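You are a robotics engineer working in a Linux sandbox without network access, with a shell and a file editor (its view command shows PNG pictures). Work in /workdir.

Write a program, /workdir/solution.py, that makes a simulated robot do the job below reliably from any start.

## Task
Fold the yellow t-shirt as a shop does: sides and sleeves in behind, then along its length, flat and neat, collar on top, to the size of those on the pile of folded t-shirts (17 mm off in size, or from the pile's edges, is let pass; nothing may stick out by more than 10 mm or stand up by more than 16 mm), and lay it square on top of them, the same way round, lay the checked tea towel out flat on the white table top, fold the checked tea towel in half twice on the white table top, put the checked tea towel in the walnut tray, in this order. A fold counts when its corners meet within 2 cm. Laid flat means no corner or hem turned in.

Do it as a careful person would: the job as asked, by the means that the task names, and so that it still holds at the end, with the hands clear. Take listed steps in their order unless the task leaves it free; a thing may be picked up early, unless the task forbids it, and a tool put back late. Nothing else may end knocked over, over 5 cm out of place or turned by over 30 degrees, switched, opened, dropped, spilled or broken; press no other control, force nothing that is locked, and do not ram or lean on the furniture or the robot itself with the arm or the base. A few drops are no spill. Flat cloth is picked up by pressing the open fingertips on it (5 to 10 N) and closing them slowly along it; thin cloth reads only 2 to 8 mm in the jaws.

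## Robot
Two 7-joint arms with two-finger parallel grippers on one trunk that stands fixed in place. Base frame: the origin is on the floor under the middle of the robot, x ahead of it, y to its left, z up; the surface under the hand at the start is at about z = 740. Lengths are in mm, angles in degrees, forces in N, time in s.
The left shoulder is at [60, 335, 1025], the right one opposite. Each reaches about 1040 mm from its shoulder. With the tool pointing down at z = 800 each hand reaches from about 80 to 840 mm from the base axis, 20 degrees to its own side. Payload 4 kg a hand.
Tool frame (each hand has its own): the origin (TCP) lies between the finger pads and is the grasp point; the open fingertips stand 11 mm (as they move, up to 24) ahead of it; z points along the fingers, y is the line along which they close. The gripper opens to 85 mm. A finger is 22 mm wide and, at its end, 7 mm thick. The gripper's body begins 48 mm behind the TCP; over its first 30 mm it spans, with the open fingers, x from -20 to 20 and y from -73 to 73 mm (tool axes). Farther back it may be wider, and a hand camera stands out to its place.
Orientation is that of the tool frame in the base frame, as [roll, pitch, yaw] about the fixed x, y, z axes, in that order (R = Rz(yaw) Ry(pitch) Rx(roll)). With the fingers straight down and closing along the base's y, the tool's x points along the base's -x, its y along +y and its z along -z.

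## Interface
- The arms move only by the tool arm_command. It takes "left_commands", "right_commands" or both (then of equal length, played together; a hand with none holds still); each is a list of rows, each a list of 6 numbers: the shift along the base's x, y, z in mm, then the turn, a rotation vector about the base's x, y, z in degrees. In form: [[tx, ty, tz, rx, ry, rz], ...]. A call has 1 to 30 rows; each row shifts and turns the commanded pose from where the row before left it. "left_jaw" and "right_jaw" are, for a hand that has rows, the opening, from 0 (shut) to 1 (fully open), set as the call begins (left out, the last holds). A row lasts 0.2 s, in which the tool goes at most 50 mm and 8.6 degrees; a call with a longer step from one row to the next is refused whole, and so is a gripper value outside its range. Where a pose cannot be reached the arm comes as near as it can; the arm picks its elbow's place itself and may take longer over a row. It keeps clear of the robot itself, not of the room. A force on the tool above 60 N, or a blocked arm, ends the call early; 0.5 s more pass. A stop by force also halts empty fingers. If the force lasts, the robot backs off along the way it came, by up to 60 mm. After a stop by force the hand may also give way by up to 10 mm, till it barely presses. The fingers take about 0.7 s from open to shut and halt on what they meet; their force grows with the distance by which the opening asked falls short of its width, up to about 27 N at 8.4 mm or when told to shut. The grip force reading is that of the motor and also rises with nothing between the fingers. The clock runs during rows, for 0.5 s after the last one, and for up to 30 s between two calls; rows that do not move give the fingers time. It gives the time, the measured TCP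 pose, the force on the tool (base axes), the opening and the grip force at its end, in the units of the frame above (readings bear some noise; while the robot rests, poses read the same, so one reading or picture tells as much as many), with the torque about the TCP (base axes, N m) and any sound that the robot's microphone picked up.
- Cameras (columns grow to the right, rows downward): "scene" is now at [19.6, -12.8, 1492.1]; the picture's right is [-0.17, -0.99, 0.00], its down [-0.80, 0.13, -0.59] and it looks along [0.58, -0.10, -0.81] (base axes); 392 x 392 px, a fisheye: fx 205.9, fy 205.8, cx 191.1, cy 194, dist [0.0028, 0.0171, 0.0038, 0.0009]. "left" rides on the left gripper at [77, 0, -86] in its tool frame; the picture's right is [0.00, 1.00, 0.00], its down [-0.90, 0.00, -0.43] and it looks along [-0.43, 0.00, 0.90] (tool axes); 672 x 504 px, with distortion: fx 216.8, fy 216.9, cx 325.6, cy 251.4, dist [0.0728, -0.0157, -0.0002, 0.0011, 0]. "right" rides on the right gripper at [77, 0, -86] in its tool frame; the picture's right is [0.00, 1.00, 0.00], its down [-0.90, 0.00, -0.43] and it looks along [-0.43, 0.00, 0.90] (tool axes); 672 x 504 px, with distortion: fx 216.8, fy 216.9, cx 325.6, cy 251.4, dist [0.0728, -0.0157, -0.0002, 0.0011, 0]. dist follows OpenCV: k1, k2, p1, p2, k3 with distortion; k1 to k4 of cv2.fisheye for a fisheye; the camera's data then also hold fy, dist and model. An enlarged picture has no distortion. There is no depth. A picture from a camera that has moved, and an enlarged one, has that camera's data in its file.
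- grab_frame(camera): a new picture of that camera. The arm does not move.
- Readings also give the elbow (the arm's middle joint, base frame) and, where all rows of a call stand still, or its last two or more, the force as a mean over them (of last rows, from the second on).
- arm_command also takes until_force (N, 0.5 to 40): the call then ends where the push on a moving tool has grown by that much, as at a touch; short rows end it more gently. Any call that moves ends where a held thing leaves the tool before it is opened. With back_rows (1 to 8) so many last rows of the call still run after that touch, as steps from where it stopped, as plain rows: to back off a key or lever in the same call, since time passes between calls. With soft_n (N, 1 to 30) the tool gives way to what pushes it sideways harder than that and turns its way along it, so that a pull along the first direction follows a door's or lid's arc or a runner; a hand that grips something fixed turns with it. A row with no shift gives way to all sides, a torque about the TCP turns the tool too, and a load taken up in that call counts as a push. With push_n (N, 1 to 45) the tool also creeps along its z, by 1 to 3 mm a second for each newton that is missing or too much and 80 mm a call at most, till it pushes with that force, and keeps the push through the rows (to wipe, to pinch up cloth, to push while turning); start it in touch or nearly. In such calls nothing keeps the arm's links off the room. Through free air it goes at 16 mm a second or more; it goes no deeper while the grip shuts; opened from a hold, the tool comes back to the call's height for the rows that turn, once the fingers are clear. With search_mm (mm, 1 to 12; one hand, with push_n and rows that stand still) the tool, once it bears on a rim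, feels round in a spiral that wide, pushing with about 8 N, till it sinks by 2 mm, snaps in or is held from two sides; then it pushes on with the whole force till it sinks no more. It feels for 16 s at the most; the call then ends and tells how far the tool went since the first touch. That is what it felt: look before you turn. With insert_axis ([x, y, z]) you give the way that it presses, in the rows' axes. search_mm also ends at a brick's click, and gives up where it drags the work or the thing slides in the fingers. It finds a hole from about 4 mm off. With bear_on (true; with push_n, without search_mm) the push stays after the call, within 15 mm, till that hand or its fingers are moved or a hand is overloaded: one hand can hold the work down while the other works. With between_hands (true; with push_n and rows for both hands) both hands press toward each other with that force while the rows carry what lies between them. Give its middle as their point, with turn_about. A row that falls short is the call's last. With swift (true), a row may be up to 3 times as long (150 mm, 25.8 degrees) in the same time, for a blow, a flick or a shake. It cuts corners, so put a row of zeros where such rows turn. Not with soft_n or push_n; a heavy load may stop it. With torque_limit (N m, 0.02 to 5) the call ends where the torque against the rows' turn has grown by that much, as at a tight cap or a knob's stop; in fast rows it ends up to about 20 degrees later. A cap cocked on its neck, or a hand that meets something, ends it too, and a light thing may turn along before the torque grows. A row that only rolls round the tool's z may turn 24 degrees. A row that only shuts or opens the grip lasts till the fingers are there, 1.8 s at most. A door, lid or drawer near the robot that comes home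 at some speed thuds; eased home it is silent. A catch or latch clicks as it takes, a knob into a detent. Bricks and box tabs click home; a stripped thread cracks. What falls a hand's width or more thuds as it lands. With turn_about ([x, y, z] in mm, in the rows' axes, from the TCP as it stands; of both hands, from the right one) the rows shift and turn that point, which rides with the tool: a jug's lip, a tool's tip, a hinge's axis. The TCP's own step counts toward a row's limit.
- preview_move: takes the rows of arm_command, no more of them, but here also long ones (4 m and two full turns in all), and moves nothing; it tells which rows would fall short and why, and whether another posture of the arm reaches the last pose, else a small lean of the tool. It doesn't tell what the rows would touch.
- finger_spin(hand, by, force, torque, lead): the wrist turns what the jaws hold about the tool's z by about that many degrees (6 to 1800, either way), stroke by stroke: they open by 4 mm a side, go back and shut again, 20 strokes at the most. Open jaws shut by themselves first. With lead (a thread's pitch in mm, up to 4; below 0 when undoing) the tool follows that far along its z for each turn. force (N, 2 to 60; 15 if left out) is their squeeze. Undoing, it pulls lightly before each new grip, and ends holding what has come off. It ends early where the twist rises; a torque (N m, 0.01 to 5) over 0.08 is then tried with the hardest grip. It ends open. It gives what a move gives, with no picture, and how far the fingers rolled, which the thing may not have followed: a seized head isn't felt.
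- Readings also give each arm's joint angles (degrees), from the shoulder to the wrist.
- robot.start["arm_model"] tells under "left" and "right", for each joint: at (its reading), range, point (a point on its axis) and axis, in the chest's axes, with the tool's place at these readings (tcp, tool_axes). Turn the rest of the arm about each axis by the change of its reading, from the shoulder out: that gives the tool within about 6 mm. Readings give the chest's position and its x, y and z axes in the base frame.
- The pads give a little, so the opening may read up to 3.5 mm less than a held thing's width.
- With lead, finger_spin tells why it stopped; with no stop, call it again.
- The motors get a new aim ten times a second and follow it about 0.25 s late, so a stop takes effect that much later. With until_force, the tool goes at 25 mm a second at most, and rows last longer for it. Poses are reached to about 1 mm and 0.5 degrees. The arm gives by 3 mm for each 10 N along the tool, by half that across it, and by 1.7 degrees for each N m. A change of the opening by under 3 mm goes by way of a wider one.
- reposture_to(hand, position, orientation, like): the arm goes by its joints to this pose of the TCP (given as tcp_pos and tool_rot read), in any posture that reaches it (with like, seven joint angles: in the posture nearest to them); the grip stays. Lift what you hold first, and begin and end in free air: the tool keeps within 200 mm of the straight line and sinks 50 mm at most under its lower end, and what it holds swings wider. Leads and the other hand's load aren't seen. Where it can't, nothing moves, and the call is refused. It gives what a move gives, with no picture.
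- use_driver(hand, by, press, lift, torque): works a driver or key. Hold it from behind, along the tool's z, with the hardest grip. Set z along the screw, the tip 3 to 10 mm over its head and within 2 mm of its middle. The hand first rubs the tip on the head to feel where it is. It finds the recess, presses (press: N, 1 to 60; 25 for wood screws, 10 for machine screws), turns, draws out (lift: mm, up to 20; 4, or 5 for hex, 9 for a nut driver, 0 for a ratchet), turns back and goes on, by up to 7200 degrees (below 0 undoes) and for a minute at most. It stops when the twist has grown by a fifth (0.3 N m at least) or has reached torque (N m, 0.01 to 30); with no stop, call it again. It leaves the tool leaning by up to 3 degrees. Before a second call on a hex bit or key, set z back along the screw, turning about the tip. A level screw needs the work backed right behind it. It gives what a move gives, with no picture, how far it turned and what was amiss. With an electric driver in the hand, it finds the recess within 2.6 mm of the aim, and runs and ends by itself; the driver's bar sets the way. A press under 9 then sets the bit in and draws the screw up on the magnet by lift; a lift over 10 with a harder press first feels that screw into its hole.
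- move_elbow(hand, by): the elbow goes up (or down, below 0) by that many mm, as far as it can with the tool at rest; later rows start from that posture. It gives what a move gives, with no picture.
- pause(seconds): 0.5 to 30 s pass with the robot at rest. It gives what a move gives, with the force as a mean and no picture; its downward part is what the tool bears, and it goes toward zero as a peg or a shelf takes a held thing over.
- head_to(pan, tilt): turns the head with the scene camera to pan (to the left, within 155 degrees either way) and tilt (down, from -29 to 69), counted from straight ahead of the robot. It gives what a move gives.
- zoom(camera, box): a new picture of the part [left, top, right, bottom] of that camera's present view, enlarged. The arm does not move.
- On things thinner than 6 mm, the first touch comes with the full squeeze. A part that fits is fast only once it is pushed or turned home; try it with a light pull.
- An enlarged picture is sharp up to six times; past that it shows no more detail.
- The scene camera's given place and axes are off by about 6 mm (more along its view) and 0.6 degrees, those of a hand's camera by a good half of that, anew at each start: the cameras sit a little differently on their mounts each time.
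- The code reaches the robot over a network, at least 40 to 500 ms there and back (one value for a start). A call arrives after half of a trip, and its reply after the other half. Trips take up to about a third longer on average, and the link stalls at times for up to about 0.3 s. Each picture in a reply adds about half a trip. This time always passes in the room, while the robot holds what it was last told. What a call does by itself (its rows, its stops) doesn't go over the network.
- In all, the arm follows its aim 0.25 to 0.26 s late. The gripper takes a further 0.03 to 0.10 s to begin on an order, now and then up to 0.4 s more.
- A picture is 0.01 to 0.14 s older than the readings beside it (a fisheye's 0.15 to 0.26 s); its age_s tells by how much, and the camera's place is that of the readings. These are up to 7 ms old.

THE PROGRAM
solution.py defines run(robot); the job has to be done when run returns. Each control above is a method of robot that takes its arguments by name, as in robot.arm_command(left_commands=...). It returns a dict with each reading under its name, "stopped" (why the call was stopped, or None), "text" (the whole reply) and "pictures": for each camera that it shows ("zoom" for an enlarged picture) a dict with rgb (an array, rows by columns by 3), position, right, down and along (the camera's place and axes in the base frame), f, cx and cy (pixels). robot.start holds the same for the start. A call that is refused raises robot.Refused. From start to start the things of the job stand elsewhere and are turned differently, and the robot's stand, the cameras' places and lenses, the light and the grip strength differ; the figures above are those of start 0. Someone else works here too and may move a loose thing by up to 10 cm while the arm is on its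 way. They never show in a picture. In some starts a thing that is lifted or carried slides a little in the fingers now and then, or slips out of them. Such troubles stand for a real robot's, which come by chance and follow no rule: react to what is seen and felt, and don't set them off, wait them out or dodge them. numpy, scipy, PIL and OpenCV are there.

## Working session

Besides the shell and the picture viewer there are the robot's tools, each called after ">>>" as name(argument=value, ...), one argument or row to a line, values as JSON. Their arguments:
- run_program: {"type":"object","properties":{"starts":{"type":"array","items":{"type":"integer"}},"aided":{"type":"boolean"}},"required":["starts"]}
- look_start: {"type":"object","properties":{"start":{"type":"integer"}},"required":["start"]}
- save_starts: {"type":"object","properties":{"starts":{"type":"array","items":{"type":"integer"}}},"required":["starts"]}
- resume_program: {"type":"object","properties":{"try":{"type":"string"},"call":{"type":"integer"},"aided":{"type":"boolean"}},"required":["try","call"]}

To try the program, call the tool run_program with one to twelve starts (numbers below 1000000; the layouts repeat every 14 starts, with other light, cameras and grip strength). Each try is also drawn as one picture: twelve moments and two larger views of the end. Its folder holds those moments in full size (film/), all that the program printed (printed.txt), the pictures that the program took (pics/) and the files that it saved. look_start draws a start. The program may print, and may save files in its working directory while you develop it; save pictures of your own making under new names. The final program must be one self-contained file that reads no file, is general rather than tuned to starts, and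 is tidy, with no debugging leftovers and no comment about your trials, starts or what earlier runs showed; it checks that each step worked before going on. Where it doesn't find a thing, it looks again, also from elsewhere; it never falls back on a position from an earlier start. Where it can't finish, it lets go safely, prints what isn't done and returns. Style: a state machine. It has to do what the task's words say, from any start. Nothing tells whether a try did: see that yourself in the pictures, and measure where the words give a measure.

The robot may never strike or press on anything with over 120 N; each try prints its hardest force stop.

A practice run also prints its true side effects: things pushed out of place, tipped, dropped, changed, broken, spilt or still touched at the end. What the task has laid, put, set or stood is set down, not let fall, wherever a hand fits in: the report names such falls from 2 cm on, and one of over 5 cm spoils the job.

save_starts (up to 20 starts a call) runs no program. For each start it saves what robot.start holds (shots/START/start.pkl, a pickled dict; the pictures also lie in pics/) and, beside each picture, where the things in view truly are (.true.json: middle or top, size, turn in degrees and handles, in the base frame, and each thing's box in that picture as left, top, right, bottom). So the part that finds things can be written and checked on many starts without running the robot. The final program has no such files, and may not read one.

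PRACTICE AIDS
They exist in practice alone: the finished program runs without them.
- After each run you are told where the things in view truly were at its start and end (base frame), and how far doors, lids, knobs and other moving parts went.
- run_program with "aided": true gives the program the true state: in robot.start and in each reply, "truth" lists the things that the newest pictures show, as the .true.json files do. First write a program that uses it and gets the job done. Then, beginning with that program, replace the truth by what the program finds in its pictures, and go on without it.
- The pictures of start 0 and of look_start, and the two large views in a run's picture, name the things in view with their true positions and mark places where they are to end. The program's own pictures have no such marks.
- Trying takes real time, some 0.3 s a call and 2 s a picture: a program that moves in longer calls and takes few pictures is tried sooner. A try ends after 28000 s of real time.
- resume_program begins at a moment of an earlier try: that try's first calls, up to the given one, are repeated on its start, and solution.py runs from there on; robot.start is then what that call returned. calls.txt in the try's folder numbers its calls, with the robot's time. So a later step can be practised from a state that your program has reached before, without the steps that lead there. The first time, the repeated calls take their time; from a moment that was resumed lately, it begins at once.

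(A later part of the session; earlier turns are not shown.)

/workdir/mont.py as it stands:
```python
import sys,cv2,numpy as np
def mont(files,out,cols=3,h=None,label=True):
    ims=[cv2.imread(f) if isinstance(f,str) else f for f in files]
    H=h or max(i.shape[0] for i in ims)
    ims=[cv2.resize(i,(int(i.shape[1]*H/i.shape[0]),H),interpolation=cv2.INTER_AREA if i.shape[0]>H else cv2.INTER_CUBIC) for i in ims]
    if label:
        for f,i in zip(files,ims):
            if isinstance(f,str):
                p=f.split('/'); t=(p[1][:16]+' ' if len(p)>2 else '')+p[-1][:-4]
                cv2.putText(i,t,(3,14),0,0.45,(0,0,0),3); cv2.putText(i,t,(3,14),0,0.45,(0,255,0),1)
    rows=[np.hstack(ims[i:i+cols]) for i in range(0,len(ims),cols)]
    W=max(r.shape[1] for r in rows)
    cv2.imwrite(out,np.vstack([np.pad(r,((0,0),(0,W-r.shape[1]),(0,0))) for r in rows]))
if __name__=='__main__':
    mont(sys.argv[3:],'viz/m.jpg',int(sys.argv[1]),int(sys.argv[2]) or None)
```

```bash
cd /workdir && cat src/b_motion.py src/a_geometry.py
```

```text
# ---------------------------------------------------------------- arms
# A hand pose is [x, y, height, yaw, lean_x, lean_y]: the middle of the shut fingertips,
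# their lowest point's height over the table, the heading of the camera's side, and the
# angle by which the fingers lean from straight down toward x and y.

SHOULDER = {hand: np.array([60.0, 335.0 * SIDE[hand], 1025.0]) for hand in HANDS}
UPPER_ARM, FOREARM, WRIST_TO_TIP, TCP_TO_TIP = 421.0, 314.0, 334.0, 24.0
MIN_STRETCH, MAX_STRETCH, MAX_WRIST_BEND = 300.0, 712.0, 108.0
MAX_LEAN, MAX_LEAN_BACK = 50.0, 35.0
FULL_OPENING = 85.0
ROW_MM, ROW_DEG = 49.0, 8.4
EMPTY_JAWS, FIRM_GRIP = 0.9, 14.0
ARM_GAP = 14.0
HAND_SPHERES = np.array([[0, 0, -15, 22], [0, 35, -75, 35], [0, -35, -75, 35], [0, 0, -140, 45], [0, 0, -200, 48],
                         [0, 0, -265, 50], [80, 0, -115, 32], [60, 0, -190, 45], [-40, 0, -105, 28]])
SPHERE_RADII = np.r_[HAND_SPHERES[:, 3], [58] * 7]


def pose(xy, height, yaw, lean=(0.0, 0.0)):
    return np.array([xy[0], xy[1], height, yaw, lean[0], lean[1]], float)


def raised(p, by):
    return p + [0, 0, by, 0, 0, 0]


def pointing(lean):
    """Direction of the fingers for a lean."""
    a = np.radians(norm(lean))[..., None]
    return np.concatenate([unit(lean) * np.sin(a), -np.cos(a)], axis=-1)


def lean_rotation(lean):
    return Rotation.from_rotvec([lean[1], -lean[0], 0], degrees=True)


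def tool_rotation(p):
    return lean_rotation(p[4:]) * Rotation.from_euler("xyz", [180, 0, p[3]], degrees=True)


def finger_dip(axes, opening=0.0):
    """How far the lowest corner of a finger lies under the middle of the shut tips."""
    return 11 * abs(axes[2, 0]) + (opening / 2 + 7) * abs(axes[2, 1])


def finger_retreat(opening):
    """How far the fingertips draw back as the jaws open."""
    return max(0.0, 56.5 - np.sqrt(57.15 ** 2 - (opening / 2 - 5) ** 2))


class Arms:
    """Moves the fingertips of both hands along paths of hand poses."""

    def __init__(self, robot):
        self.robot = robot
        self.reading = robot.start
        self.table_z = 740.0
        self.at = {hand: np.zeros(6) for hand in HANDS}
        self.jaws = dict.fromkeys(HANDS, FULL_OPENING)
        self.sync()

    # -- readings

    def call(self, name, **arguments):
        try:
            reply = getattr(self.robot, name)(**arguments)
        except self.robot.Refused as refusal:
            raise Setback(f"{name} was refused: {refusal}") from refusal
        if "left_tcp_pos" in reply:
            self.reading = reply
        return reply

    def measured(self, hand):
        """Middle of the shut fingertips and the tool's rotation, as read."""
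        turn = Rotation.from_euler("xyz", self.reading[hand + "_tool_rot"], degrees=True)
        return self.reading[hand + "_tcp_pos"] + turn.apply([0, 0, TCP_TO_TIP]), turn

    def sync(self, hands=HANDS):
        for hand in hands:
            tip, turn = self.measured(hand)
            axes = turn.as_matrix()
            lean = unit(axes[:2, 2]) * np.degrees(np.arccos(np.clip(-axes[2, 2], -1, 1)))
            yaw = heading((lean_rotation(lean).inv() * turn).apply([1, 0, 0]))
            roll = -SIDE[hand] * self.reading[hand + "_joint angles"][6]
            near = heading(tip - SHOULDER[hand]) + roll
            height = tip[2] - finger_dip(axes) - self.table_z
            self.at[hand] = pose(tip, height, near + wrap(yaw - near), lean)

    def width(self, hand):
        return self.reading[hand + "_gripper_width"]

    def force(self, hand):
        return np.array(self.reading.get(hand + "_mean force", self.reading[hand + "_contact_force"]))

    def holds(self, hand):
        return EMPTY_JAWS < self.width(hand) and self.jaws[hand] == 0

    # -- a rough model of the arm, elbow up

    def posture(self, hand, p, lean):
        """Elbow, wrist and whether the arm reaches, for one or many leans."""
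        fingers = pointing(lean)
        wrist = p[:3] + [0, 0, self.table_z] - WRIST_TO_TIP * fingers
        span = norm(wrist - SHOULDER[hand])[..., None]
        out = (wrist - SHOULDER[hand]) / span
        up = unit([0, 0, 1] - out * out[..., 2:])
        along = np.minimum((span ** 2 + UPPER_ARM ** 2 - FOREARM ** 2) / (2 * span), UPPER_ARM)
        elbow = SHOULDER[hand] + out * along + up * np.sqrt(UPPER_ARM ** 2 - along ** 2)
        bend = (unit(wrist - elbow) * fingers).sum(axis=-1)
        sideways = abs((left_of(unit(out[..., :2])) * fingers[..., :2]).sum(axis=-1))
        fits = (span[..., 0] <= MAX_STRETCH) & (norm((span * out)[..., :2]) >= MIN_STRETCH - 70 * sideways)
        return elbow, wrist, fits & (bend >= np.cos(np.radians(MAX_WRIST_BEND)))

    def within_reach(self, hand, p):
        """The pose, leaning to or from the shoulder as much as the reach needs."""
        extra = np.arange(-70, 95, 0.5)
        leans = p[4:] + extra[:, None] * unit(p[:2] - SHOULDER[hand][:2])
        reaches = self.posture(hand, p, leans)[2]
        return np.r_[p[:4], leans[np.where(reaches, abs(extra), 200 + abs(extra - 60)).argmin()]]

    def spheres(self, hand, p):
        """Centres of the spheres that enclose a hand and its forearm."""
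        elbow, wrist, _ = self.posture(hand, p, p[4:])
        on_tool = tool_rotation(p).apply(HAND_SPHERES[:, :3]) + p[:3] + [0, 0, self.table_z]
        return np.vstack([on_tool, np.linspace(wrist, elbow, len(SPHERE_RADII) - len(on_tool))])

    # -- moving

    def tcp(self, p):
        turn = tool_rotation(p)
        axes = turn.as_matrix()
        return p[:3] + [0, 0, self.table_z + finger_dip(axes)] - TCP_TO_TIP * axes[:, 2], turn

    def row(self, a, b):
        (from_place, from_turn), (to_place, to_turn) = self.tcp(a), self.tcp(b)
        return np.r_[to_place - from_place, (to_turn * from_turn.inv()).as_rotvec(degrees=True)]

    def rows(self, path, hands, scale=1.0):
        """Rows for a path: a list of {hand: pose, "step": mm a row}. Also its last poses."""
        rows = {hand: [] for hand in hands}
        aim = {hand: self.at[hand] for hand in hands}
        now = dict(aim)
        for way in path:
            goal = {hand: way.get(hand, aim[hand]) for hand in hands}
            travel = max(norm(goal[hand][:3] - aim[hand][:3]) for hand in hands)
            count = max(1, int(np.ceil(travel / way.get("step", ROW_MM * scale))))
            for _ in range(6):
                poses = {hand: [now[hand]] + [self.within_reach(hand, p) for p in
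                                              np.linspace(aim[hand], goal[hand], count + 1)[1:]]
                         for hand in hands}
                steps = np.array([[self.row(a, b) for a, b in itertools.pairwise(poses[hand])]
                                  for hand in hands])
                load = np.maximum(norm(steps[..., :3]) / ROW_MM, norm(steps[..., 3:]) / ROW_DEG)
                load = load.max(axis=0) / scale
                if np.median(load) <= 1:
                    break
                count = int(np.ceil(count * np.median(load) * 1.02))
            for hand, of_hand in zip(hands, steps):
                for step, parts in zip(of_hand, np.maximum(1, np.ceil(load)).astype(int)):
                    rows[hand] += [(step / parts).tolist()] * parts
            aim, now = goal, {hand: poses[hand][-1] for hand in hands}
        return rows, now

    def move(self, *path, jaws=None, rest=0, **options):
        """Follow a path, then rest for some rows. jaws: {hand: opening in mm}, set first."""
        jaws = jaws or {}
        self.jaws.update(jaws)
        hands = [hand for hand in HANDS if hand in jaws or any(hand in way for way in path)]
        rows, end = self.rows(path, hands, 2.9 if options.get("swift") else 1.0)
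        rows = {hand: rows[hand] + [[0.0] * 6] * rest for hand in hands}
        openings = {hand + "_jaw": float(np.clip(w / FULL_OPENING, 0, 1)) for hand, w in jaws.items()}
        for first in range(0, len(rows[hands[0]]), 30):
            commands = {hand + "_commands": rows[hand][first:first + 30] for hand in hands}
            reply = self.call("arm_command", **commands, **openings, **options)
            openings = {}
            fell_short = "out of reach" in reply["text"]
            if reply["stopped"] or fell_short:
                self.sync(hands)
                if "until_force" in options and not fell_short:
                    return reply
                if path and "left the tool" in reply["text"] and all(self.jaws[hand] for hand in hands):
                    return self.move(path[-1], rest=1, **options)
                raise Setback(reply["stopped"] or "a hand fell short of its path")
        self.at.update(end)
        if "push_n" in options:
            self.sync(hands)
        return self.reading

    def can_follow(self, path):
        hands = [hand for hand in HANDS if any(hand in way for way in path)]
        coarse = [{hand: way[hand] for hand in hands if hand in way} for way in path]
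        for scale in (4, 8, 16):
            rows, _ = self.rows(coarse, hands, scale)
            if len(rows[hands[0]]) <= 30:
                break
        reply = self.call("preview_move", **{hand + "_commands": rows[hand][:30] for hand in hands})
        return "fall short" not in reply["text"]

    def rest_pose(self, hand):
        return pose([380, 520 * SIDE[hand]], 260, 0)

    def reset_posture(self, hand):
        """Go by the joints to the resting pose, with the wrist in the middle of its range."""
        place, turn = self.tcp(self.rest_pose(hand))
        self.call("reposture_to", hand=hand, position=place.tolist(),
                  orientation=turn.as_euler("xyz", degrees=True).tolist(),
                  like=[-30, 12, 0, 102, 0, 66, 30])
        self.sync([hand])

    def withdraw(self, hands=HANDS):
        """Take the hands up and out of the head camera's view."""
        away = [hand for hand in hands if norm(self.at[hand] - self.rest_pose(hand)) > 25]
        if away:
            self.move({hand: raised(self.at[hand], max(0, 130 - self.at[hand][2])) for hand in away},
                      {hand: self.rest_pose(hand) for hand in away}, rest=1)
            self.sync(away)
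        for hand in away:
            elbow = self.posture(hand, self.at[hand], self.at[hand][4:])[0]
            joints = self.reading[hand + "_joint angles"]
            if norm(elbow - self.reading[hand + "_elbow"]) > 70 or abs(joints[2]) > 60 or joints[5] < 0:
                self.reset_posture(hand)

    def feel_height(self, spot, above):
        """Height of what lies at a spot, felt with the shut fingertips."""
        (hand, track), = self.choose([[pose(spot, above, 0)]], 90).items()
        self.hover({hand: track[0]}, 0, 40)
        self.move({hand: track[0]}, rest=1)
        self.move({hand: raised(track[0], -above), "step": 3}, until_force=3)
        height = self.at[hand][2]
        self.move({hand: raised(track[0], 40)})
        return height

    # -- choosing hands and wrist angles

    def variants(self, hand, track, slack):
        """(cost, track, spheres) for the ways a hand can pinch at track[0] and follow the rest."""
        found = []
        tilts = np.arange(-MAX_LEAN_BACK, MAX_LEAN + 1)
        for twist, half_turns in itertools.product({0, slack / 2, -slack / 2, slack, -slack}, range(-3, 4)):
            turned = np.array(track) + [0, 0, 0, twist + 180 * half_turns, 0, 0]
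            roll = np.abs(turned[:, 3] - heading(turned[:, :2] - SHOULDER[hand][:2])).max()
            camera = ray(turned[:, 3])
            possible = tilts[self.posture(hand, turned[0], tilts[:, None] * camera[0])[2]]
            for extra in (0, 15, -15, 30) if roll <= 160 and len(possible) else ():
                forward = (turned[:, 4:] * camera).sum(axis=1)
                wanted = np.clip(forward + extra, -MAX_LEAN_BACK, MAX_LEAN)
                tilted = turned.copy()
                tilted[:, 4:] += (wanted - forward)[:, None] * camera
                tilted[0, 4:] = possible[np.abs(possible - wanted[0]).argmin()] * camera[0]
                forced = [norm(self.within_reach(hand, tilted[i]) - turned[i]) for i in (0, -1)]
                cost = 0.5 * abs(twist) + forced[0] + 0.7 * forced[1] + 0.05 * roll + max(0, roll - 125)
                found.append((cost + 0.1 * abs(extra), tilted))
        return [(cost, track, np.array([self.spheres(hand, self.within_reach(hand, p)) for p in track]))
                for cost, track in sorted(found, key=lambda variant: variant[0])[:20]]

    def plans(self, tracks, slack=20.0, orders=None):
        """(cost, {hand: track}) for one or two equally long tracks, cheapest first."""
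        found = []
        for order in orders or itertools.permutations(HANDS, len(tracks)):
            options = [self.variants(hand, track, slack) for hand, track in zip(order, tracks)]
            for choice in itertools.product(*options):
                costs, chosen, spheres = zip(*choice)
                gap = np.inf
                if len(choice) == 2:
                    apart = norm(spheres[0][:, :, None] - spheres[1][:, None])
                    gap = (apart - SPHERE_RADII[:, None] - SPHERE_RADII).min()
                if gap >= ARM_GAP:
                    found.append((sum(costs) + 0.5 * max(0, 50 - gap), dict(zip(order, chosen))))
        return sorted(found, key=lambda plan: plan[0])

    def first_workable(self, plans):
        """The cheapest of the (cost, plan) that the robot says it can follow."""
        ranked = sorted(plans, key=lambda plan: plan[0])
        for _, plan in (ranked[rank] for rank in (0, 1, 2, 4, 7, 12, 20, 35, 60, 100) if rank < len(ranked)):
            if self.can_follow([{hand: raised(plan[hand][0], 110) for hand in plan}] + as_path(plan)):
                return plan
        raise OutOfReach("no way to reach that")

    def choose(self, tracks, slack=20.0):
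        return self.first_workable(self.plans(tracks, slack))

    # -- cloth

    def hover(self, poses, opening, height=110.0):
        self.move({hand: raised(p, height) for hand, p in poses.items()}, jaws=dict.fromkeys(poses, opening))

    def pinch(self, poses, opening=36.0, press=7.0):
        """Press the open fingertips on the cloth and shut them along it; an empty hand tries wider."""
        for wider in (0, 8, 16):
            drop = finger_retreat(opening + wider)
            self.move({hand: raised(p, 14 - drop) for hand, p in poses.items()},
                      {hand: raised(p, 2 - drop) for hand, p in poses.items()})
            for _ in range(4):
                self.move({hand: self.at[hand] for hand in poses}, rest=2, push_n=press)
                if min(self.force(hand)[2] for hand in poses) > 0.4 * press:
                    break
            self.shut(poses, press)
            poses = {hand: p for hand, p in poses.items() if not self.holds(hand)}
            if not poses:
                return
            self.move({hand: raised(p, 16) for hand, p in poses.items()},
                      jaws=dict.fromkeys(poses, opening + wider + 8), rest=1)
        self.check_hold(poses)

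    def shut(self, hands, press):
        self.move(jaws=dict.fromkeys(hands, 0), rest=1, push_n=press)
        for _ in range(2):
            weak = [hand for hand in hands if self.reading[hand + "_finger_force"] < FIRM_GRIP]
            for opening in (3.2, 0) if weak else ():
                self.move(jaws=dict.fromkeys(weak, opening), rest=1)

    def slide(self, ways, press):
        """Press the fingertips lightly on what lies under them and slide them by ways[hand]."""
        here = {hand: self.at[hand] for hand in ways}
        there = {hand: here[hand] + pose(way, 0, 0) for hand, way in ways.items()}
        self.move(*[here] * 4, {**there, "step": 10}, push_n=press)

    def check_hold(self, hands):
        for hand in hands:
            if not self.holds(hand):
                raise Setback(f"the {hand} hand is empty")

    def let_go(self, hands, opening=30.0, away=None, rise=12.0):
        """Open the jaws and draw the fingers out, shifting by away[hand] on the way up."""
        away = away or {}
        axes = {hand: tool_rotation(self.at[hand]).as_matrix() for hand in hands}
        self.move({hand: raised(self.at[hand], finger_dip(axes[hand], opening) - finger_dip(axes[hand]))
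                   for hand in hands}, jaws=dict.fromkeys(hands, opening), rest=1)
        out = {hand: self.at[hand] + pose(away.get(hand, (0, 0)), rise, 0) for hand in hands}
        self.move({**out, "step": 20}, {hand: raised(p, 80) for hand, p in out.items()})


def as_path(plan, first=0, last=None, **extra):
    """The waypoints of a plan as a path."""
    count = len(next(iter(plan.values())))
    return [{**{hand: track[i] for hand, track in plan.items()}, **extra} for i in range(count)[first:last]]


"""Fold a crumpled t-shirt onto its pile; spread a tea towel, fold it and put it in a tray."""
import contextlib
import itertools
from collections import Counter

import cv2
import numpy as np
from scipy import ndimage, optimize
from scipy.spatial import cKDTree
from scipy.spatial.transform import Rotation

HANDS = ("left", "right")
SIDE = {"left": 1.0, "right": -1.0}
TABLE_DEPTH = 690.0
CHECK = 21.0
TOWEL_SIZE = np.array([436.0, 294.0])
TRAY_HEIGHT, TRAY_FLOOR = 30.0, 6.0


class Setback(Exception):
    """A step did not work; the state machine lets go, looks again and retries."""


class OutOfReach(Setback):
    """A move was not begun, because the hands cannot make it."""


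# ---------------------------------------------------------------- plane geometry

def norm(v):
    return np.linalg.norm(v, axis=-1)


def unit(v):
    v = np.asarray(v, float)
    return v / (norm(v)[..., None] + 1e-9)


def ray(degrees):
    a = np.radians(degrees)
    return np.stack([np.cos(a), np.sin(a)], axis=-1)


def heading(v):
    v = np.asarray(v, float)
    return np.degrees(np.arctan2(v[..., 1], v[..., 0]))


def wrap(degrees, period=360.0):
    return (degrees + period / 2) % period - period / 2


def left_of(v):
    return np.stack([-v[..., 1], v[..., 0]], axis=-1)


class Frame:
    """A place and a heading on the table."""

    def __init__(self, origin, angle):
        self.origin = np.array(origin[:2], float)
        self.angle = float(angle)
        self.axes = np.array([ray(self.angle), ray(self.angle + 90)])

    def world(self, points):
        return self.origin + np.asarray(points, float) @ self.axes

    def local(self, points):
        return (np.asarray(points, float) - self.origin) @ self.axes.T

    def moved(self, along, aside=0.0, turn=0.0):
        return Frame(self.world([along, aside]), self.angle + turn)

    def toward(self, other, part):
        return Frame(self.origin + part * (other.origin - self.origin),
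                     self.angle + part * wrap(other.angle - self.angle))


class Box(Frame):
    """A rectangle on the table; size[0] runs along its heading."""

    def __init__(self, origin, angle, size):
        super().__init__(origin, angle)
        self.size = np.array(size, float)

    def corners(self, margin=0.0):
        signs = np.array([[1, 1], [-1, 1], [-1, -1], [1, -1]])
        return self.world(signs * (self.size / 2 + margin))

    def beyond(self, points):
        """How far points lie outside the rectangle (negative inside)."""
        return (np.abs(self.local(points)) - self.size / 2).max(axis=-1)


def steered(start, goal, count=8):
    """Frames from one to another, each of which moves along its heading, forward or backward."""
    pull = norm(goal.origin - start.origin) / 3 * np.sign(start.local(goal.origin)[0])
    a, b, c, d = start.origin, start.world([pull, 0]), goal.world([-pull, 0]), goal.origin
    t = np.linspace(0, 1, count + 1)[:, None]
    places = (1 - t) ** 3 * a + 3 * t * (1 - t) * ((1 - t) * b + t * c) + t ** 3 * d
    ways = (1 - t) ** 2 * (b - a) + 2 * t * (1 - t) * (c - b) + t ** 2 * (d - c)
    return [Frame(place, start.angle + wrap(heading(way * pull) - start.angle)) for place, way in zip(places, ways)]


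def resample(polygon, step):
    """Evenly spaced points round a closed polygon."""
    loop = np.vstack([polygon, polygon[:1]])
    arc = np.r_[0, np.cumsum(norm(np.diff(loop, axis=0)))]
    at = np.linspace(0, arc[-1], max(8, round(arc[-1] / step)), endpoint=False)
    return np.c_[np.interp(at, arc, loop[:, 0]), np.interp(at, arc, loop[:, 1])]
```

```bash
cd /workdir && cat src/d_towel_vision.py dev/common.py dev/e10.py dev/harness.py; cat dev/r.sh dev/s.sh build.sh
```

```text
# ---------------------------------------------------------------- reading the towel

def towel_mask(view, table):
    """Red and pink checks, and the white ones that lie between them."""
    red = view.opened(red_checks(view) & (table.beyond(view.points) < 60), 1.5)
    tinted = (view.warmth > 0.14) & (view.yellowness < 0.55 * view.warmth)
    tinted &= view.grown(red, 1.3 * CHECK) & (view.value > 0.45) | view.grown(red, 3 * CHECK) & (view.value > 0.75)
    half = round(0.68 * CHECK / view.mm)
    padded = np.pad(view.opened(tinted, 1).astype(np.uint8), half + 1)
    bridged = padded.copy()
    for angle in range(0, 180, 10):
        line = np.zeros((2 * half + 1, 2 * half + 1), np.uint8)
        end = np.round(half * ray(angle)).astype(int)
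        cv2.line(line, (half - end).tolist(), (half + end).tolist(), 1)
        bridged |= cv2.morphologyEx(padded, cv2.MORPH_CLOSE, line | line[::-1, ::-1])
    return main_patch(bridged[half + 1:-half - 1, half + 1:-half - 1] > 0, red)


def with_white_hems(view, mask, table):
    """The mask, grown to the smoothest line along which the brightness steps down to the table."""
    border = view.outline(view.closed(mask, 6), 1.5)
    normals = unit(ndimage.gaussian_filter1d(outward(border), 4, axis=0, mode="wrap"))
    offsets = np.arange(-3, 15, 0.5)

    def across(shift):
        return border[:, None] + (offsets + shift)[:, None] * normals[:, None]

    red = np.log(view.blurred(view.rgb[..., 0], 0.7) + 0.05)
    step = np.clip(view.read(red, across(-1.5)) - view.read(red, across(1.5)), 0, 0.25)
    score = step * (table.beyond(across(5)) < 0) - 0.002 * abs(offsets)
    score -= np.clip(view.read(view.warmth, across(3)) - 0.1, 0, 0.2)
    bend = 0.03 * abs(offsets - offsets[:, None])
    totals = [score[0]]
    for row in score[1:]:
        totals.append(row + (totals[-1] - bend).max(axis=1))
    chosen = [totals[-1].argmax()]
    for total in totals[-2::-1]:
        chosen.append((total - bend[chosen[-1]]).argmax())
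    return view.filled(border + (offsets[chosen[::-1], None] - view.mm) * normals)


class Cloth:
    """A cloth as it is seen lying on the table."""

    STEP = 2.0

    def __init__(self, view, mask, near_height=1.0, far_height=2.0):
        self.view, self.mask = view, mask
        self.border = view.footprint(mask, near_height, far_height)
        self.area = cv2.contourArea(self.border.astype(np.float32))
        self.centre = view.points[mask].mean(axis=0)

    def extreme(self, direction):
        return self.border[(self.border @ direction).argmax()]

    def closest(self, point):
        return self.border[norm(self.border - point).argmin()]

    def inward(self, point, radius=45.0):
        """Direction from a point of the outline into the cloth."""
        cloth = self.view.points[self.mask]
        near = cloth[norm(cloth - point) < radius]
        return unit((near.mean(axis=0) if len(near) else self.centre) - point)

    def tip_grip(self, tip, depth):
        """(point, yaw) for a pinch across a tip of the outline."""
        inward = self.inward(tip)
        return tip + depth * inward, heading(inward)

    def crossing(self, frame, aside):
        """Where the cloth begins and ends on a line that runs along a frame's heading."""
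        local = frame.local(self.border)
        along = local[abs(local[:, 1] - aside) < 6, 0]
        if not len(along):
            raise Setback("the cloth is not where it is to be folded")
        return along.min(), along.max()


class Towel(Cloth):
    """Its hems run with the checks, so they can be told from most folds."""

    def __init__(self, view, mask, table, thickness=2.0):
        super().__init__(view, with_white_hems(view, mask, table), thickness / 3, thickness)
        down, right = np.gradient(view.blurred(np.sqrt(np.clip(view.warmth, 0.02, 1)), 1.5))
        slope = (down + 1j * right) * ~view.grown(~self.mask, 4)
        weave = slope ** 4 / (abs(slope) ** 2 + 1e-12)
        self.weave = [view.blurred(part, 3) for part in (weave.real, weave.imag, abs(weave))]
        self.box = fit_box(self.border)
        self.corners = np.array([self.extreme(ray(self.box.angle + a)) for a in (45, 135, 225, 315)])

    def along(self, index, mm):
        """The point that far along the outline from one of its points."""
        return self.border[(index + np.round(np.divide(mm, self.STEP)).astype(int)) % len(self.border)]

    def tips(self):
        """Indices of the points at which the outline turns sharply."""
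        index = np.arange(len(self.border))
        turn = sum(wrap(heading(self.along(index, mm) - self.border) - heading(self.border - self.along(index, -mm)))
                   for mm in (16, 32, 48)) / 3
        return index[(turn == ndimage.maximum_filter1d(turn, 41, mode="wrap")) & (turn > 28)]

    def with_checks(self, start, end):
        """1 where the checks just inside a stretch of the outline run along it, 0 where they run askew."""
        strip = np.linspace(start, end, 40)[:, None] + np.arange(4, 30, 3)[:, None] * left_of(unit(end - start))
        real, imaginary, total = (self.view.read(part, strip).sum() for part in self.weave)
        askew = wrap(heading([real, imaginary]) / 4 - heading(end - start), 90)
        return np.exp(-(askew / 12) ** 2) * min(1.0, np.hypot(real, imaginary) / (0.14 * total + 1e-9))

    def corner_likeness(self, tip):
        a, b, c, d = self.along(tip, [-70, -14, 14, 70])
        square = np.exp(-((wrap(heading(d - c) - heading(b - a)) - 90) / 28) ** 2)
        return square * min(self.with_checks(a, b), self.with_checks(c, d))

    def hem_likeness(self, first, last):
        """From 0 to 1, how much the outline from one tip to another is straight and runs with the checks."""
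        start, end = self.border[[first, last]]
        between = np.roll(self.border, -first, axis=0)[:(last - first) % len(self.border) + 1]
        bulge = -Frame(start, heading(end - start)).local(between)[:, 1]
        thirds = between[np.linspace(0, len(between) - 1, 4).astype(int)]
        checks = np.mean([self.with_checks(*part) for part in itertools.pairwise(thirds)])
        return checks * np.exp(-(bulge.max() / 32) ** 2 - (bulge.min() / 55) ** 2)

    def hems(self):
        """(score, end, end) for the stretches that may be a whole hem, likeliest first."""
        corner = {tip: self.corner_likeness(tip) for tip in self.tips()}
        found = []
        for first, last in itertools.permutations(corner, 2):
            length = norm(self.border[first] - self.border[last])
            if 190 < length < TOWEL_SIZE[0] + 20:
                whole = np.exp(-(abs(length + 8 - TOWEL_SIZE).min() / 28) ** 2)
                ends = corner[first] + corner[last] + 0.7 * whole + length / 1400
                found.append((ends * self.hem_likeness(first, last), *self.border[[first, last]]))
        return sorted(found, key=lambda hem: -hem[0])

    def side_lengths(self):
        """Between the corners: a row of length and width for each pair of opposite sides."""
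        return norm(self.corners - np.roll(self.corners, -1, axis=0)).reshape(2, 2)

    def skew(self):
        """By how much the first diagonal is longer than the second."""
        return -np.diff(norm(self.corners[:2] - self.corners[2:]))[0]

    def corner_losses(self):
        """How far the cloth falls short of each point at which two of its sides would meet."""
        local = self.box.local(self.border)
        lines = {}
        for axis, sign in itertools.product((0, 1), (1, -1)):
            side = local[(sign * local[:, axis] > 0) & (abs(local[:, 1 - axis]) < 0.33 * self.box.size[1 - axis])]
            lines[axis, sign] = np.polyfit(side[:, 1 - axis], side[:, axis], 1)
        losses = []
        for a, b in ((1, 1), (-1, 1), (-1, -1), (1, -1)):
            meet = np.linalg.solve([[1, -lines[0, a][0]], [-lines[1, b][0], 1]], [lines[0, a][1], lines[1, b][1]])
            losses.append(((meet - local) @ unit([a, b])).min())
        return np.array(losses)


def start_number():
    import os, re
    return int(re.search(r'start(\d+)', os.getcwd()).group(1))
class DevBench(Bench):
    name = SH; k = 0
    def hung(self, span):
        log('SPAN', round(span))
    def held(self):
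        p = np.array([self.arms.measured(h)[0] for h in HANDS if self.arms.holds(h)])
        self.keep(self.eye.picture(np.vstack([p + [120, 160, 0], p - [120, 160, 0], np.c_[p[:, :2], [740] * len(p)]])).data['rgb'][:, :, ::-1], 'held')
    def keep(self, im, tag):
        self.k += 1; cv2.imwrite('v%02d_%s_%s.jpg' % (self.k, self.state, tag), im); log('PIC', self.k, 'call', self.arms.robot.n); self.arms.robot.show(self.name)
    def dump(self, v, name):
        im = np.clip(v.rgb[:, :, ::-1] * 160, 0, 255).astype(np.uint8).copy()
        H = max(im.shape[:2] + (360,)); im = np.pad(im, ((0, H - im.shape[0]), (0, H - im.shape[1]), (0, 0)))
        self.keep(im, name); P = self.pile
        pickle.dump(dict(high=v.high, mm=v.mm, camera=v.camera, rgb=v.rgb.astype(np.float16), table=(self.table.origin, self.table.size), truth=self.arms.robot.truth.get(self.name), all=self.arms.robot.truth, pile=(P.origin, P.angle, P.size)), open('v%02d_%s_%s.pkl' % (self.k, self.state, name), 'wb'))
    def look(self, name):
        self.name = SH if name == 'shirt' else TW
        v, m = super().look(name); self.dump(v, name)
        return v, m
    def top(self, xy, z=260, hand=None):
        hand = hand or ('left' if xy[1] > 0 else 'right')
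        self.arms.move({hand: pose(np.array(xy) + [-30, 0], z, 0, (25, 0))}, jaws={hand: 85}, rest=1)
        self.keep(self.arms.call('zoom', camera=hand, box=[190, 130, 460, 350])['pictures']['zoom']['rgb'][:, :, ::-1], 'top')
Bench = DevBench
class Stop(Exception): pass
class DevJob(Job):
    LENIENT = ('packet', 'towel fold', 'towel in the tray'); REAL_LIMIT = 3300
    def __init__(self, robot):
        super().__init__(robot)
        for name in self.STATES: setattr(self, name, self.traced(name, getattr(self, name)))
    def traced(self, name, f):
        def g():
            R = self.arms.robot; log('STATE', name, 'call', R.n, 'sim', self.arms.reading['time_s'], 'real', round(time.time() - R.t0)); self.bench.state = name
            if time.time() - R.t0 > self.REAL_LIMIT: raise Stop('time ' + name)
            try: return f()
            except Setback as e: log('SETBACK', name, e); raise
        return g
    def note(self, *v): log('NOTE', *[x if isinstance(x, (str, bool)) else rnd(x) for x in v])
    def fault(self, found, what):
        if found: log('FAULT', what)
        return found and what not in self.LENIENT
def run(robot):
    robot = Spy(robot)
    try: exp(robot)
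    except Exception: log(traceback.format_exc()); print(traceback.format_exc().split('\n')[-2][-100:])
class TowelJob(DevJob):
    LENIENT = ('packet', 'towel in the tray')
    def see_towel(self, th=2.0):
        t = super().see_towel(th); self.res(t); return t
    def res(self, t=None):
        T = self.arms.robot.truth[TW]; c = np.array(T['own_corners']) - [0, 0, 740]; st = self.bench.state
        head = ['RES', st[:7], 'p%d' % self.bench.k, 'c%d' % self.arms.robot.n, T['lies_open'], 'top', round(T['top_z'] - 740)]
        if st == 'spread_towel':
            more = []
            if t.area > 0.85 * TOWEL_SIZE.prod(): more = ['sides', rnd(norm(c - np.roll(c, -1, 0)) - [294, 436, 294, 436]), 'z', rnd(c[:, 2]), 'D', round(norm(c[0] - c[2]) - norm(c[1] - c[3])), 'vis', round(100 * t.area / TOWEL_SIZE.prod()), rnd((t.side_lengths() - TOWEL_SIZE).ravel()), rnd(t.corner_losses()), 'D', round(t.skew())]
            log(*head, *more)
        elif st == 'quarter_towel': log(*head, rnd(c[0] - c[3]), rnd(c[1] - c[2]), 'x', rnd(np.sort(c[:, 0])))
        else: log(*head, 'rel', rnd(c - np.r_[c.mean(0)[:2], 0]), 'MAX', round(norm(c[:, None] - c).max()), 'mean', rnd(c.mean(0)[:2]))
    def towel_in_tray(self):
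        r = super().towel_in_tray(); B = self.bench; B.dump(B.close_view(B.tray.corners(), 40), 'towel'); self.res(); return r
class J(TowelJob):
    REAL_LIMIT = 1700
    def square_towel(self):
        if self.mode == 0: return super().square_towel()
        t = self.towel; self.tugs += 1; c = t.corners; hem = 0 if c[:2, 0].sum() < c[2:, 0].sum() else 2
        ends = c[[hem, hem + 1]]; out = unit(ends - ends[::-1]); inward = left_of(out[1])
        if self.mode == 1: self.bench.tug(ends - 40 * out + 14 * inward, np.array([out[1] * t.skew() / 1.66 * 1.2] * 2))
        else:
            b = c[int(t.skew() > 0)::2]; o = unit(b - b[::-1]); d = np.sign(o @ out[1])[:, None] * out[1]
            self.bench.tug(b - 25 * o - 110 * d, (1 + abs(t.skew()) / 3.3) * d)
        return 'spread_towel'
    def check_towel(self):
        super().check_towel(); self.bench.top(self.bench.tray.origin, 170); raise Stop('end')
STARTS = [97, 100, 105, 109, 111, 114, 119, 123, 125, 128, 133, 137]
def exp(robot):
    s = start_number(); j = J(robot); k = STARTS.index(s) if s in STARTS else 0
    j.mode = k % 3; j.GRAB = [(9, 8, 36), (9, 11, 36), (4, 6, 28), (15, 8, 44)][k % 4]
    log('VARIANT', j.mode, j.GRAB)
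    j.survey(); j.packet_offset = (1, 0, 0); j.run('park_tray')
# ---- development harness
import time, pickle, json, traceback
SH, TW = 'yellow t-shirt', 'checked tea towel'
LOG = open('log.txt', 'a')
def log(*a):
    print(*a, file=LOG, flush=True)
def rnd(v, n=0):
    v = np.round(np.asarray(v, float), n)
    return (v.astype(int) if n == 0 else v).tolist()
class Spy:
    def __init__(s, robot):
        s._r = robot; s.start = robot.start; s.Refused = robot.Refused; s.truth = {}; s.n = 0; s.t0 = time.time()
        s._t(robot.start)
    def _t(s, r):
        for t in r.get('truth') or []: s.truth[t['name']] = t
    def show(s, name):
        t = s.truth.get(name)
        if t: log('   T', name[:6], {k: rnd(t[k], 2 if k == 'lies_open' else 0) for k in ('own_corners', 'neck', 'lies_open', 'top_z', 'corners', 'centre', 'yaw') if k in t})
    def __getattr__(s, name):
        f = getattr(s._r, name)
        def g(**k):
            t = time.time()
            try: r = f(**k)
            except s.Refused as e:
                log('REFUSED', name, e); raise
            s.n += 1; s._t(r)
            msg = '%d %s real %.1f (%.0f)' % (s.n, name, time.time() - t, time.time() - s.t0)
            if 'left_tcp_pos' in r:
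                n = max([len(v) for a, v in k.items() if a.endswith('commands')] + [0])
                msg += ' sim %.1f rows %d %s %s' % (r['time_s'], n, {a: (round(v, 2) if isinstance(v, float) else v) for a, v in k.items() if not isinstance(v, list)} or '', r['stopped'] or '')
                for h in HANDS:
                    if h + '_commands' in k or k.get('hand') == h:
                        msg += '\n      %s %s F%s w%.1f g%.0f q%s' % (h[0], rnd(r[h + '_tcp_pos'], 1), rnd(r.get(h + '_mean force', r[h + '_contact_force']), 1), r[h + '_gripper_width'], r[h + '_finger_force'], rnd(r[h + '_joint angles']))
                for l in r['text'].split('\n'):
                    if not l.startswith(('left_', 'right_', 'time_s', 'chest', 'head', 'left joints', 'right joints', 'stopped')): msg += '\n     !! ' + l
            elif name == 'preview_move': msg += ' ' + r['text']
            for c, p in r['pictures'].items():
                cv2.imwrite('c%03d_%s.png' % (s.n, k.get('camera', c)), p['rgb'][:, :, ::-1])
                json.dump({a: (np.asarray(v).tolist()) for a, v in p.items() if a != 'rgb'}, open('c%03d_%s.json' % (s.n, k.get('camera', c)), 'w'))
            log(msg)
            return r
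        return g
SHIRT_XY = [(770,341),(789,308),(799,521),(796,297),(786,136),(809,328),(794,323),(778,440),(787,250),(785,367),(787,184),(773,509),(780,293),(793,504)]
def start_number():
    import os, re
    return int(re.search(r'start(\d+)', os.getcwd()).group(1))
for d in "$@"; do echo "== $d $(grep VARIANT $d/log.txt | cut -c8-)"; grep -E "^(RES|SETBACK|FAULT|NOTE (stroke|lift|trail|beyond|folded|in tray)|STATE square|SPAN|<run)" $d/log.txt | sed "s/NOTE lift \([TF]\).*/L\1/; s/NOTE trail.*/trail/; s/STATE square.*/SQ/; s/NOTE stroke /S/; s/NOTE //; s/, /,/g; s/\(folded? [^ ]* [^ ]*\).*/\1/; s/RES spread_ p[0-9]* c[0-9]* \(0.[0-9]*\) top [0-9]*$/\1/; s/SPAN //" | tr '\n' ' ' | sed 's/RES spread_/\n /g; s/RES/\n /g' | cut -c1-${W:-240}; echo; done
d=runs/$1; grep -vE "zoom real|^PIC|   T |preview_move.*every row" $d/log.txt | sed -n "/$2/,\$p" | sed 's/real [0-9.]* ([0-9]*)//; s/arm_command//; s/ q\[.*//; s/: the force on the tool.*//' | tr '\n' '~' | sed 's/~      / /g' | tr '~' '\n' | sed "s/, /,/g; s/'//g; s/  */ /g" | cut -c1-220 | head -${3:-60}
#!/bin/bash
cd /workdir
if [ "$1" = final ]; then cat src/*.py > solution.py; else cat src/*.py dev/harness.py "$@" > solution.py; fi
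python3 -c "import solution" && wc -l solution.py; date
```

```bash
cd /workdir && bash dev/r.sh runs/016_* | cut -c1-260; ls runs/016_start111/v*.jpg
```

```text
== runs/016_start100  1 (9, 11, 36)
0.2 trail 0.27 trail 0.37 LF 435 0.56 LT 192 0.84 LT LT 237 
  p6 c122 0.87 top 28 sides [-29,-33,-89,-13] z [1,1,3,1] D -4 vis 86 [-14,-40,-16,-59] [-5,16,12,4] D 0 LT 362 
  p7 c140 0.94 top 23 sides [-21,-32,-19,-61] z [1,1,6,1] D 87 vis 93 [-30,-10,-61,-5] [11,22,0,16] D 51 LT 202 
  p8 c160 0.95 top 15 sides [-50,-31,-13,-23] z [1,4,6,1] D 62 vis 93 [-8,-52,-25,-17] [7,23,3,12] D 10 LT 221 <run_path>.Stop: time spread_towel 

== runs/016_start105  2 (4, 6, 28)
0.2 trail 0.38 LF 409 0.45 LT 202 0.63 LT LT 186 0.63 LT 220 0.7 LT LT 218 0.7 LT 220 <run_path>.Stop: time spread_towel 

== runs/016_start109  0 (15, 8, 44)
0.23 trail 0.35 LT 192 0.51 LT LT 304 0.73 LT 236 
  p5 c108 0.95 top 15 sides [-12,-12,-16,-18] z [1,1,4,1] D 8 vis 93 [-30,-22,-21,-12] [0,10,7,9] D 6 S0 S2 
  p6 c127 0.98 top 9 sides [-4,-4,-5,-10] z [1,1,5,1] D 9 vis 96 [-19,-10,-12,-6] [1,5,5,3] D 5 SETBACK halve_towel stopped in row 14 (left hand): the held thing left the tool; the commanded pose is now the measured one 0.5 LT SETBACK lift_

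== runs/016_start111  1 (9, 8, 36)
0.2 trail 0.29 LT 406 0.44 LT 452 0.59 LT 245 
  p5 c102 0.97 top 12 sides [-16,-6,-5,-11] z [1,1,10,1] D 6 vis 95 [-19,-21,-3,-7] [3,3,4,3] D -13 S0 S2 
  p6 c121 0.97 top 13 sides [-6,0,-13,-14] z [1,3,6,1] D 0 vis 96 [-22,-12,-1,-16] [3,5,7,2] D -4 S0 S3 
  p7 c140 0.99 top 6 sides [-4,-1,-2,-10] z [1,4,6,1] D 0 vis 97 [-15,-10,-3,-7] [3,2,4,1] D -6 
  quarter p9 c155 0.51 top 8 [0,-9,-3] [0,-3,-7] x [329,329,620,620] folded? [2,-5] [7,-2] beyond [7,11] 
  fetch_t p10 c164 0.26 top 16 rel [[-4,-3,7],[5,-3,1],[4,0,5],[-5,6,4]] MAX 14 mean [621,245] folded? [-4,-8] [2,-2] 
  fetch_t p11 c180 0.26 top 16 rel [[-4,-3,7],[5,-3,1],[4,0,5],[-5,6,4]] MAX 14 mean [621,245] folded? [-3,-7] [3,-2] <run_path>.Stop: time check_towel 

== runs/016_start114  2 (9, 11, 36)
0.2 trail 0.27 trail 0.36 LF SETBACK lift_towel the left hand is empty 0.18 trail SETBACK lift_towel stopped in row 3 (right hand): the held thing left the tool; the commanded pose is now the measured one 0.19 trail 0.38 LT 230 0.41 LT 391 

== runs/016_start119  0 (4, 6, 28)
0.2 trail 0.49 LT 263 0.72 LT LT 362 
  p4 c78 0.96 top 20 sides [-1,-1,-18,-25] z [1,2,1,12] D 10 vis 94 [-27,-8,-7,-32] [10,8,4,4] D -9 S0 S2 
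  p5 c94 0.98 top 12 sides [0,-6,-4,-15] z [1,3,1,12] D 1 vis 95 [-19,-6,-11,-15] [10,1,0,2] D -2 S0 S3 
  p6 c110 0.98 top 10 sides [0,-8,-2,-8] z [1,2,1,10] D 1 vis 96 [-13,-4,-14,-10] [10,1,-1,-2] D -2 LT 251 
  p7 c133 0.97 top 22 sides [-6,-34,-3,-4] z [5,1,1,9] D -9 vis 96 [-12,-14,-26,-9] [12,-1,0,14] D 13 S0 S2 <run_path>.Stop: time spread_towel 

== runs/016_start123  1 (15, 8, 44)
0.23 trail 0.35 LF 462 0.55 LT 225 
  p4 c78 0.97 top 14 sides [-11,-4,-31,-7] z [2,3,12,1] D 15 vis 95 [-12,-18,-15,-34] [16,4,6,8] D 11 S0 S2 
  p5 c97 0.98 top 16 sides [-3,-9,-22,-6] z [1,1,8,1] D 22 vis 96 [-16,-26,-16,-10] [9,8,12,0] D 18 SQ 
  p6 c107 0.99 top 10 sides [-5,-9,-5,-6] z [1,1,8,1] D 10 vis 97 [-16,-10,-16,-9] [9,5,6,0] D 6 S0 S2 
  p7 c126 0.98 top 10 sides [0,-6,-7,-7] z [1,1,10,1] D 14 vis 96 [-15,-12,-14,-6] [7,3,5,2] D 8 
  quarter p9 c139 0.52 top 17 [-7,56,-10] [2,8,1] x [333,340,622,624] folded? [2,-3] [12,4] beyond [6,5] 
  fetch_t p10 c148 0.26 top 34 rel [[39,31,7],[44,35,1],[43,27,1],[-125,-93,12]] MAX 212 mean [577,209] folded? [-4,-4] [0,19] FAULT towel fold 
  unload_ p11 c150 0.26 top 34 rel [[39,31,7],[44,35,1],[43,27,1],[-125,-93,12]] MAX 212 mean [577,209] 0.26 LT 172 <run_path>.Stop: time spread_towel 

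== runs/016_start125  2 (9, 8, 36)
0.2 trail 0.51 LF 486 0.57 LT 465 0.59 LT 209 
  p5 c100 0.9 top 27 sides [-8,-69,-15,-26] z [12,1,1,6] D 36 vis 90 [-40,-20,-24,-8] [1,1,15,0] D -13 LT 345 
  p6 c115 0.95 top 28 sides [-24,-56,-9,-3] z [8,1,7,7] D 54 vis 95 [-59,-11,-6,-9] [25,2,4,6] D -41 LT 224 
  p7 c133 0.98 top 12 sides [-5,-10,-13,0] z [6,11,2,3] D 14 vis 97 [-9,-9,-21,-18] [5,5,13,2] D -16 S0 S2 
  p8 c152 0.99 top 8 sides [-4,-3,-6,-9] z [7,8,3,5] D -1 vis 96 [-9,-10,-15,-7] [6,-1,-4,8] D 1 
  quarter p10 c168 0.5 top 16 [6,-7,13] [-2,4,27] x [329,331,613,619] folded? [1,-8] [8,-4] FAULT towel fold 0.5 LT SETBACK lift_towel stopped in row 14 (right hand): the held thing left the tool; the commanded pose is now the measured one 

== runs/016_start128  0 (9, 11, 36)
0.2 trail 0.28 LF 518 0.59 LT 210 
  p4 c89 0.9 top 23 sides [-22,-33,1,-65] z [5,1,1,1] D 9 vis 88 [-13,0,-35,-42] [1,4,2,-7] D -18 LT 244 
  p5 c109 0.9 top 19 sides [-4,-82,-11,-39] z [4,3,10,1] D -27 vis 88 [-54,-12,-31,-9] [0,-3,6,5] D 12 LT 229 
  p6 c127 0.93 top 18 sides [-25,-38,-1,-42] z [4,1,1,1] D 7 vis 91 [-20,-2,-30,-33] [0,5,5,2] D -2 S0 S2 
  p7 c146 0.92 top 9 sides [-6,-47,0,-40] z [5,3,1,1] D -7 vis 90 [-31,-5,-29,-12] [-4,1,-2,2] D 6 S0 S2 
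  p8 c165 0.92 top 11 sides [-14,-45,0,-40] z [10,3,1,1] D -1 vis 90 [-31,-4,-21,-19] [-5,3,2,-5] D -4 LT 238 <run_path>.Stop: time spread_towel 

== runs/016_start133  1 (4, 6, 28)
0.2 trail 0.37 LF 429 0.56 LT 224 
  p4 c78 0.95 top 16 sides [-10,-26,-6,-5] z [1,16,5,1] D 18 vis 94 [-37,-12,-13,-12] [10,4,7,5] D -24 S0 S2 
  p5 c97 0.96 top 9 sides [-1,-10,-7,-8] z [1,9,1,2] D 0 vis 95 [-13,-7,-20,-12] [-2,6,3,2] D 1 S2 
  p6 c109 0.98 top 8 sides [0,-2,-5,-9] z [1,8,2,2] D -4 vis 96 [-15,-5,-12,-9] [-2,5,4,0] D 2 
  quarter p8 c123 0.5 top 23 [2,-11,-5] [-6,-29,-20] x [328,330,614,620] folded? [3,-4] [17,4] FAULT towel fold 0.5 LT 237 0.49 LT 241 
  p11 c161 0.98 top 20 sides [-18,-26,-4,-12] z [1,20,1,1] D 36 vis 96 [-34,-10,-19,-10] [20,4,7,7] D -34 S0 S2 <run_path>.Stop: time spread_towel 

== runs/016_start137  2 (15, 8, 44)
0.23 trail 0.28 LF 338 0.66 LT 341 
  p4 c75 0.89 top 15 sides [-4,-97,-1,-101] z [3,12,3,1] D 5 vis 88 [-55,-3,-62,2] [6,4,-2,-1] D 4 LT 243 
  p5 c96 0.98 top 11 sides [1,-6,-14,-6] z [1,1,6,1] D 8 vis 96 [-10,-3,-8,-19] [2,0,1,6] D 9 S0 S2 
  p6 c115 0.94 top 10 sides [-2,-27,-3,-18] z [1,1,3,1] D 41 vis 92 [-21,-7,-29,-7] [2,4,2,2] D 41 SQ 
  p7 c125 0.96 top 10 sides [-2,-15,-3,-21] z [1,1,3,1] D 36 vis 95 [-25,-8,-18,-7] [2,6,5,5] D 36 SQ 
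  p8 c135 0.97 top 12 sides [-1,-12,-1,-21] z [1,1,3,1] D 32 vis 96 [-24,-6,-17,-6] [1,6,6,7] D 32 S0 S2 
  p9 c154 0.97 top 8 sides [0,-8,-5,-9] z [1,1,4,1] D 15 vis 96 [-13,-9,-12,-7] [2,0,3,6] D 15 <run_path>.Stop: time quarter_towel 

== runs/016_start97  0 (9, 8, 36)
0.2 trail 0.3 LF SETBACK lift_towel the left hand is empty 0.29 LF SETBACK lift_towel the left hand is empty 0.29 LT SETBACK lift_towel the left hand is empty 0.31 trail 0.31 LF 416 0.73 LT 377 <run_path>.Stop: time spread_towel 

runs/016_start111/v01_spread_towel_towel.jpg
runs/016_start111/v02_spread_towel_towel.jpg
runs/016_start111/v03_spread_towel_towel.jpg
runs/016_start111/v04_spread_towel_towel.jpg
runs/016_start111/v05_spread_towel_towel.jpg
runs/016_start111/v06_spread_towel_towel.jpg
runs/016_start111/v07_spread_towel_towel.jpg
runs/016_start111/v08_halve_towel_held.jpg
runs/016_start111/v09_quarter_towel_towel.jpg
runs/016_start111/v10_fetch_tray_towel.jpg
runs/016_start111/v11_fetch_tray_towel.jpg
runs/016_start111/v12_load_tray_held.jpg
```

```bash
cd /workdir && python3 mont.py 7 270 runs/016_start105/v0[1-7]*.jpg runs/016_start100/v0[2-8]*.jpg runs/016_start128/v0[2-8]*.jpg runs/016_start125/v0[2-8]*.jpg runs/016_start111/v0[1-7]*.jpg
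```

```text
(no output)
```

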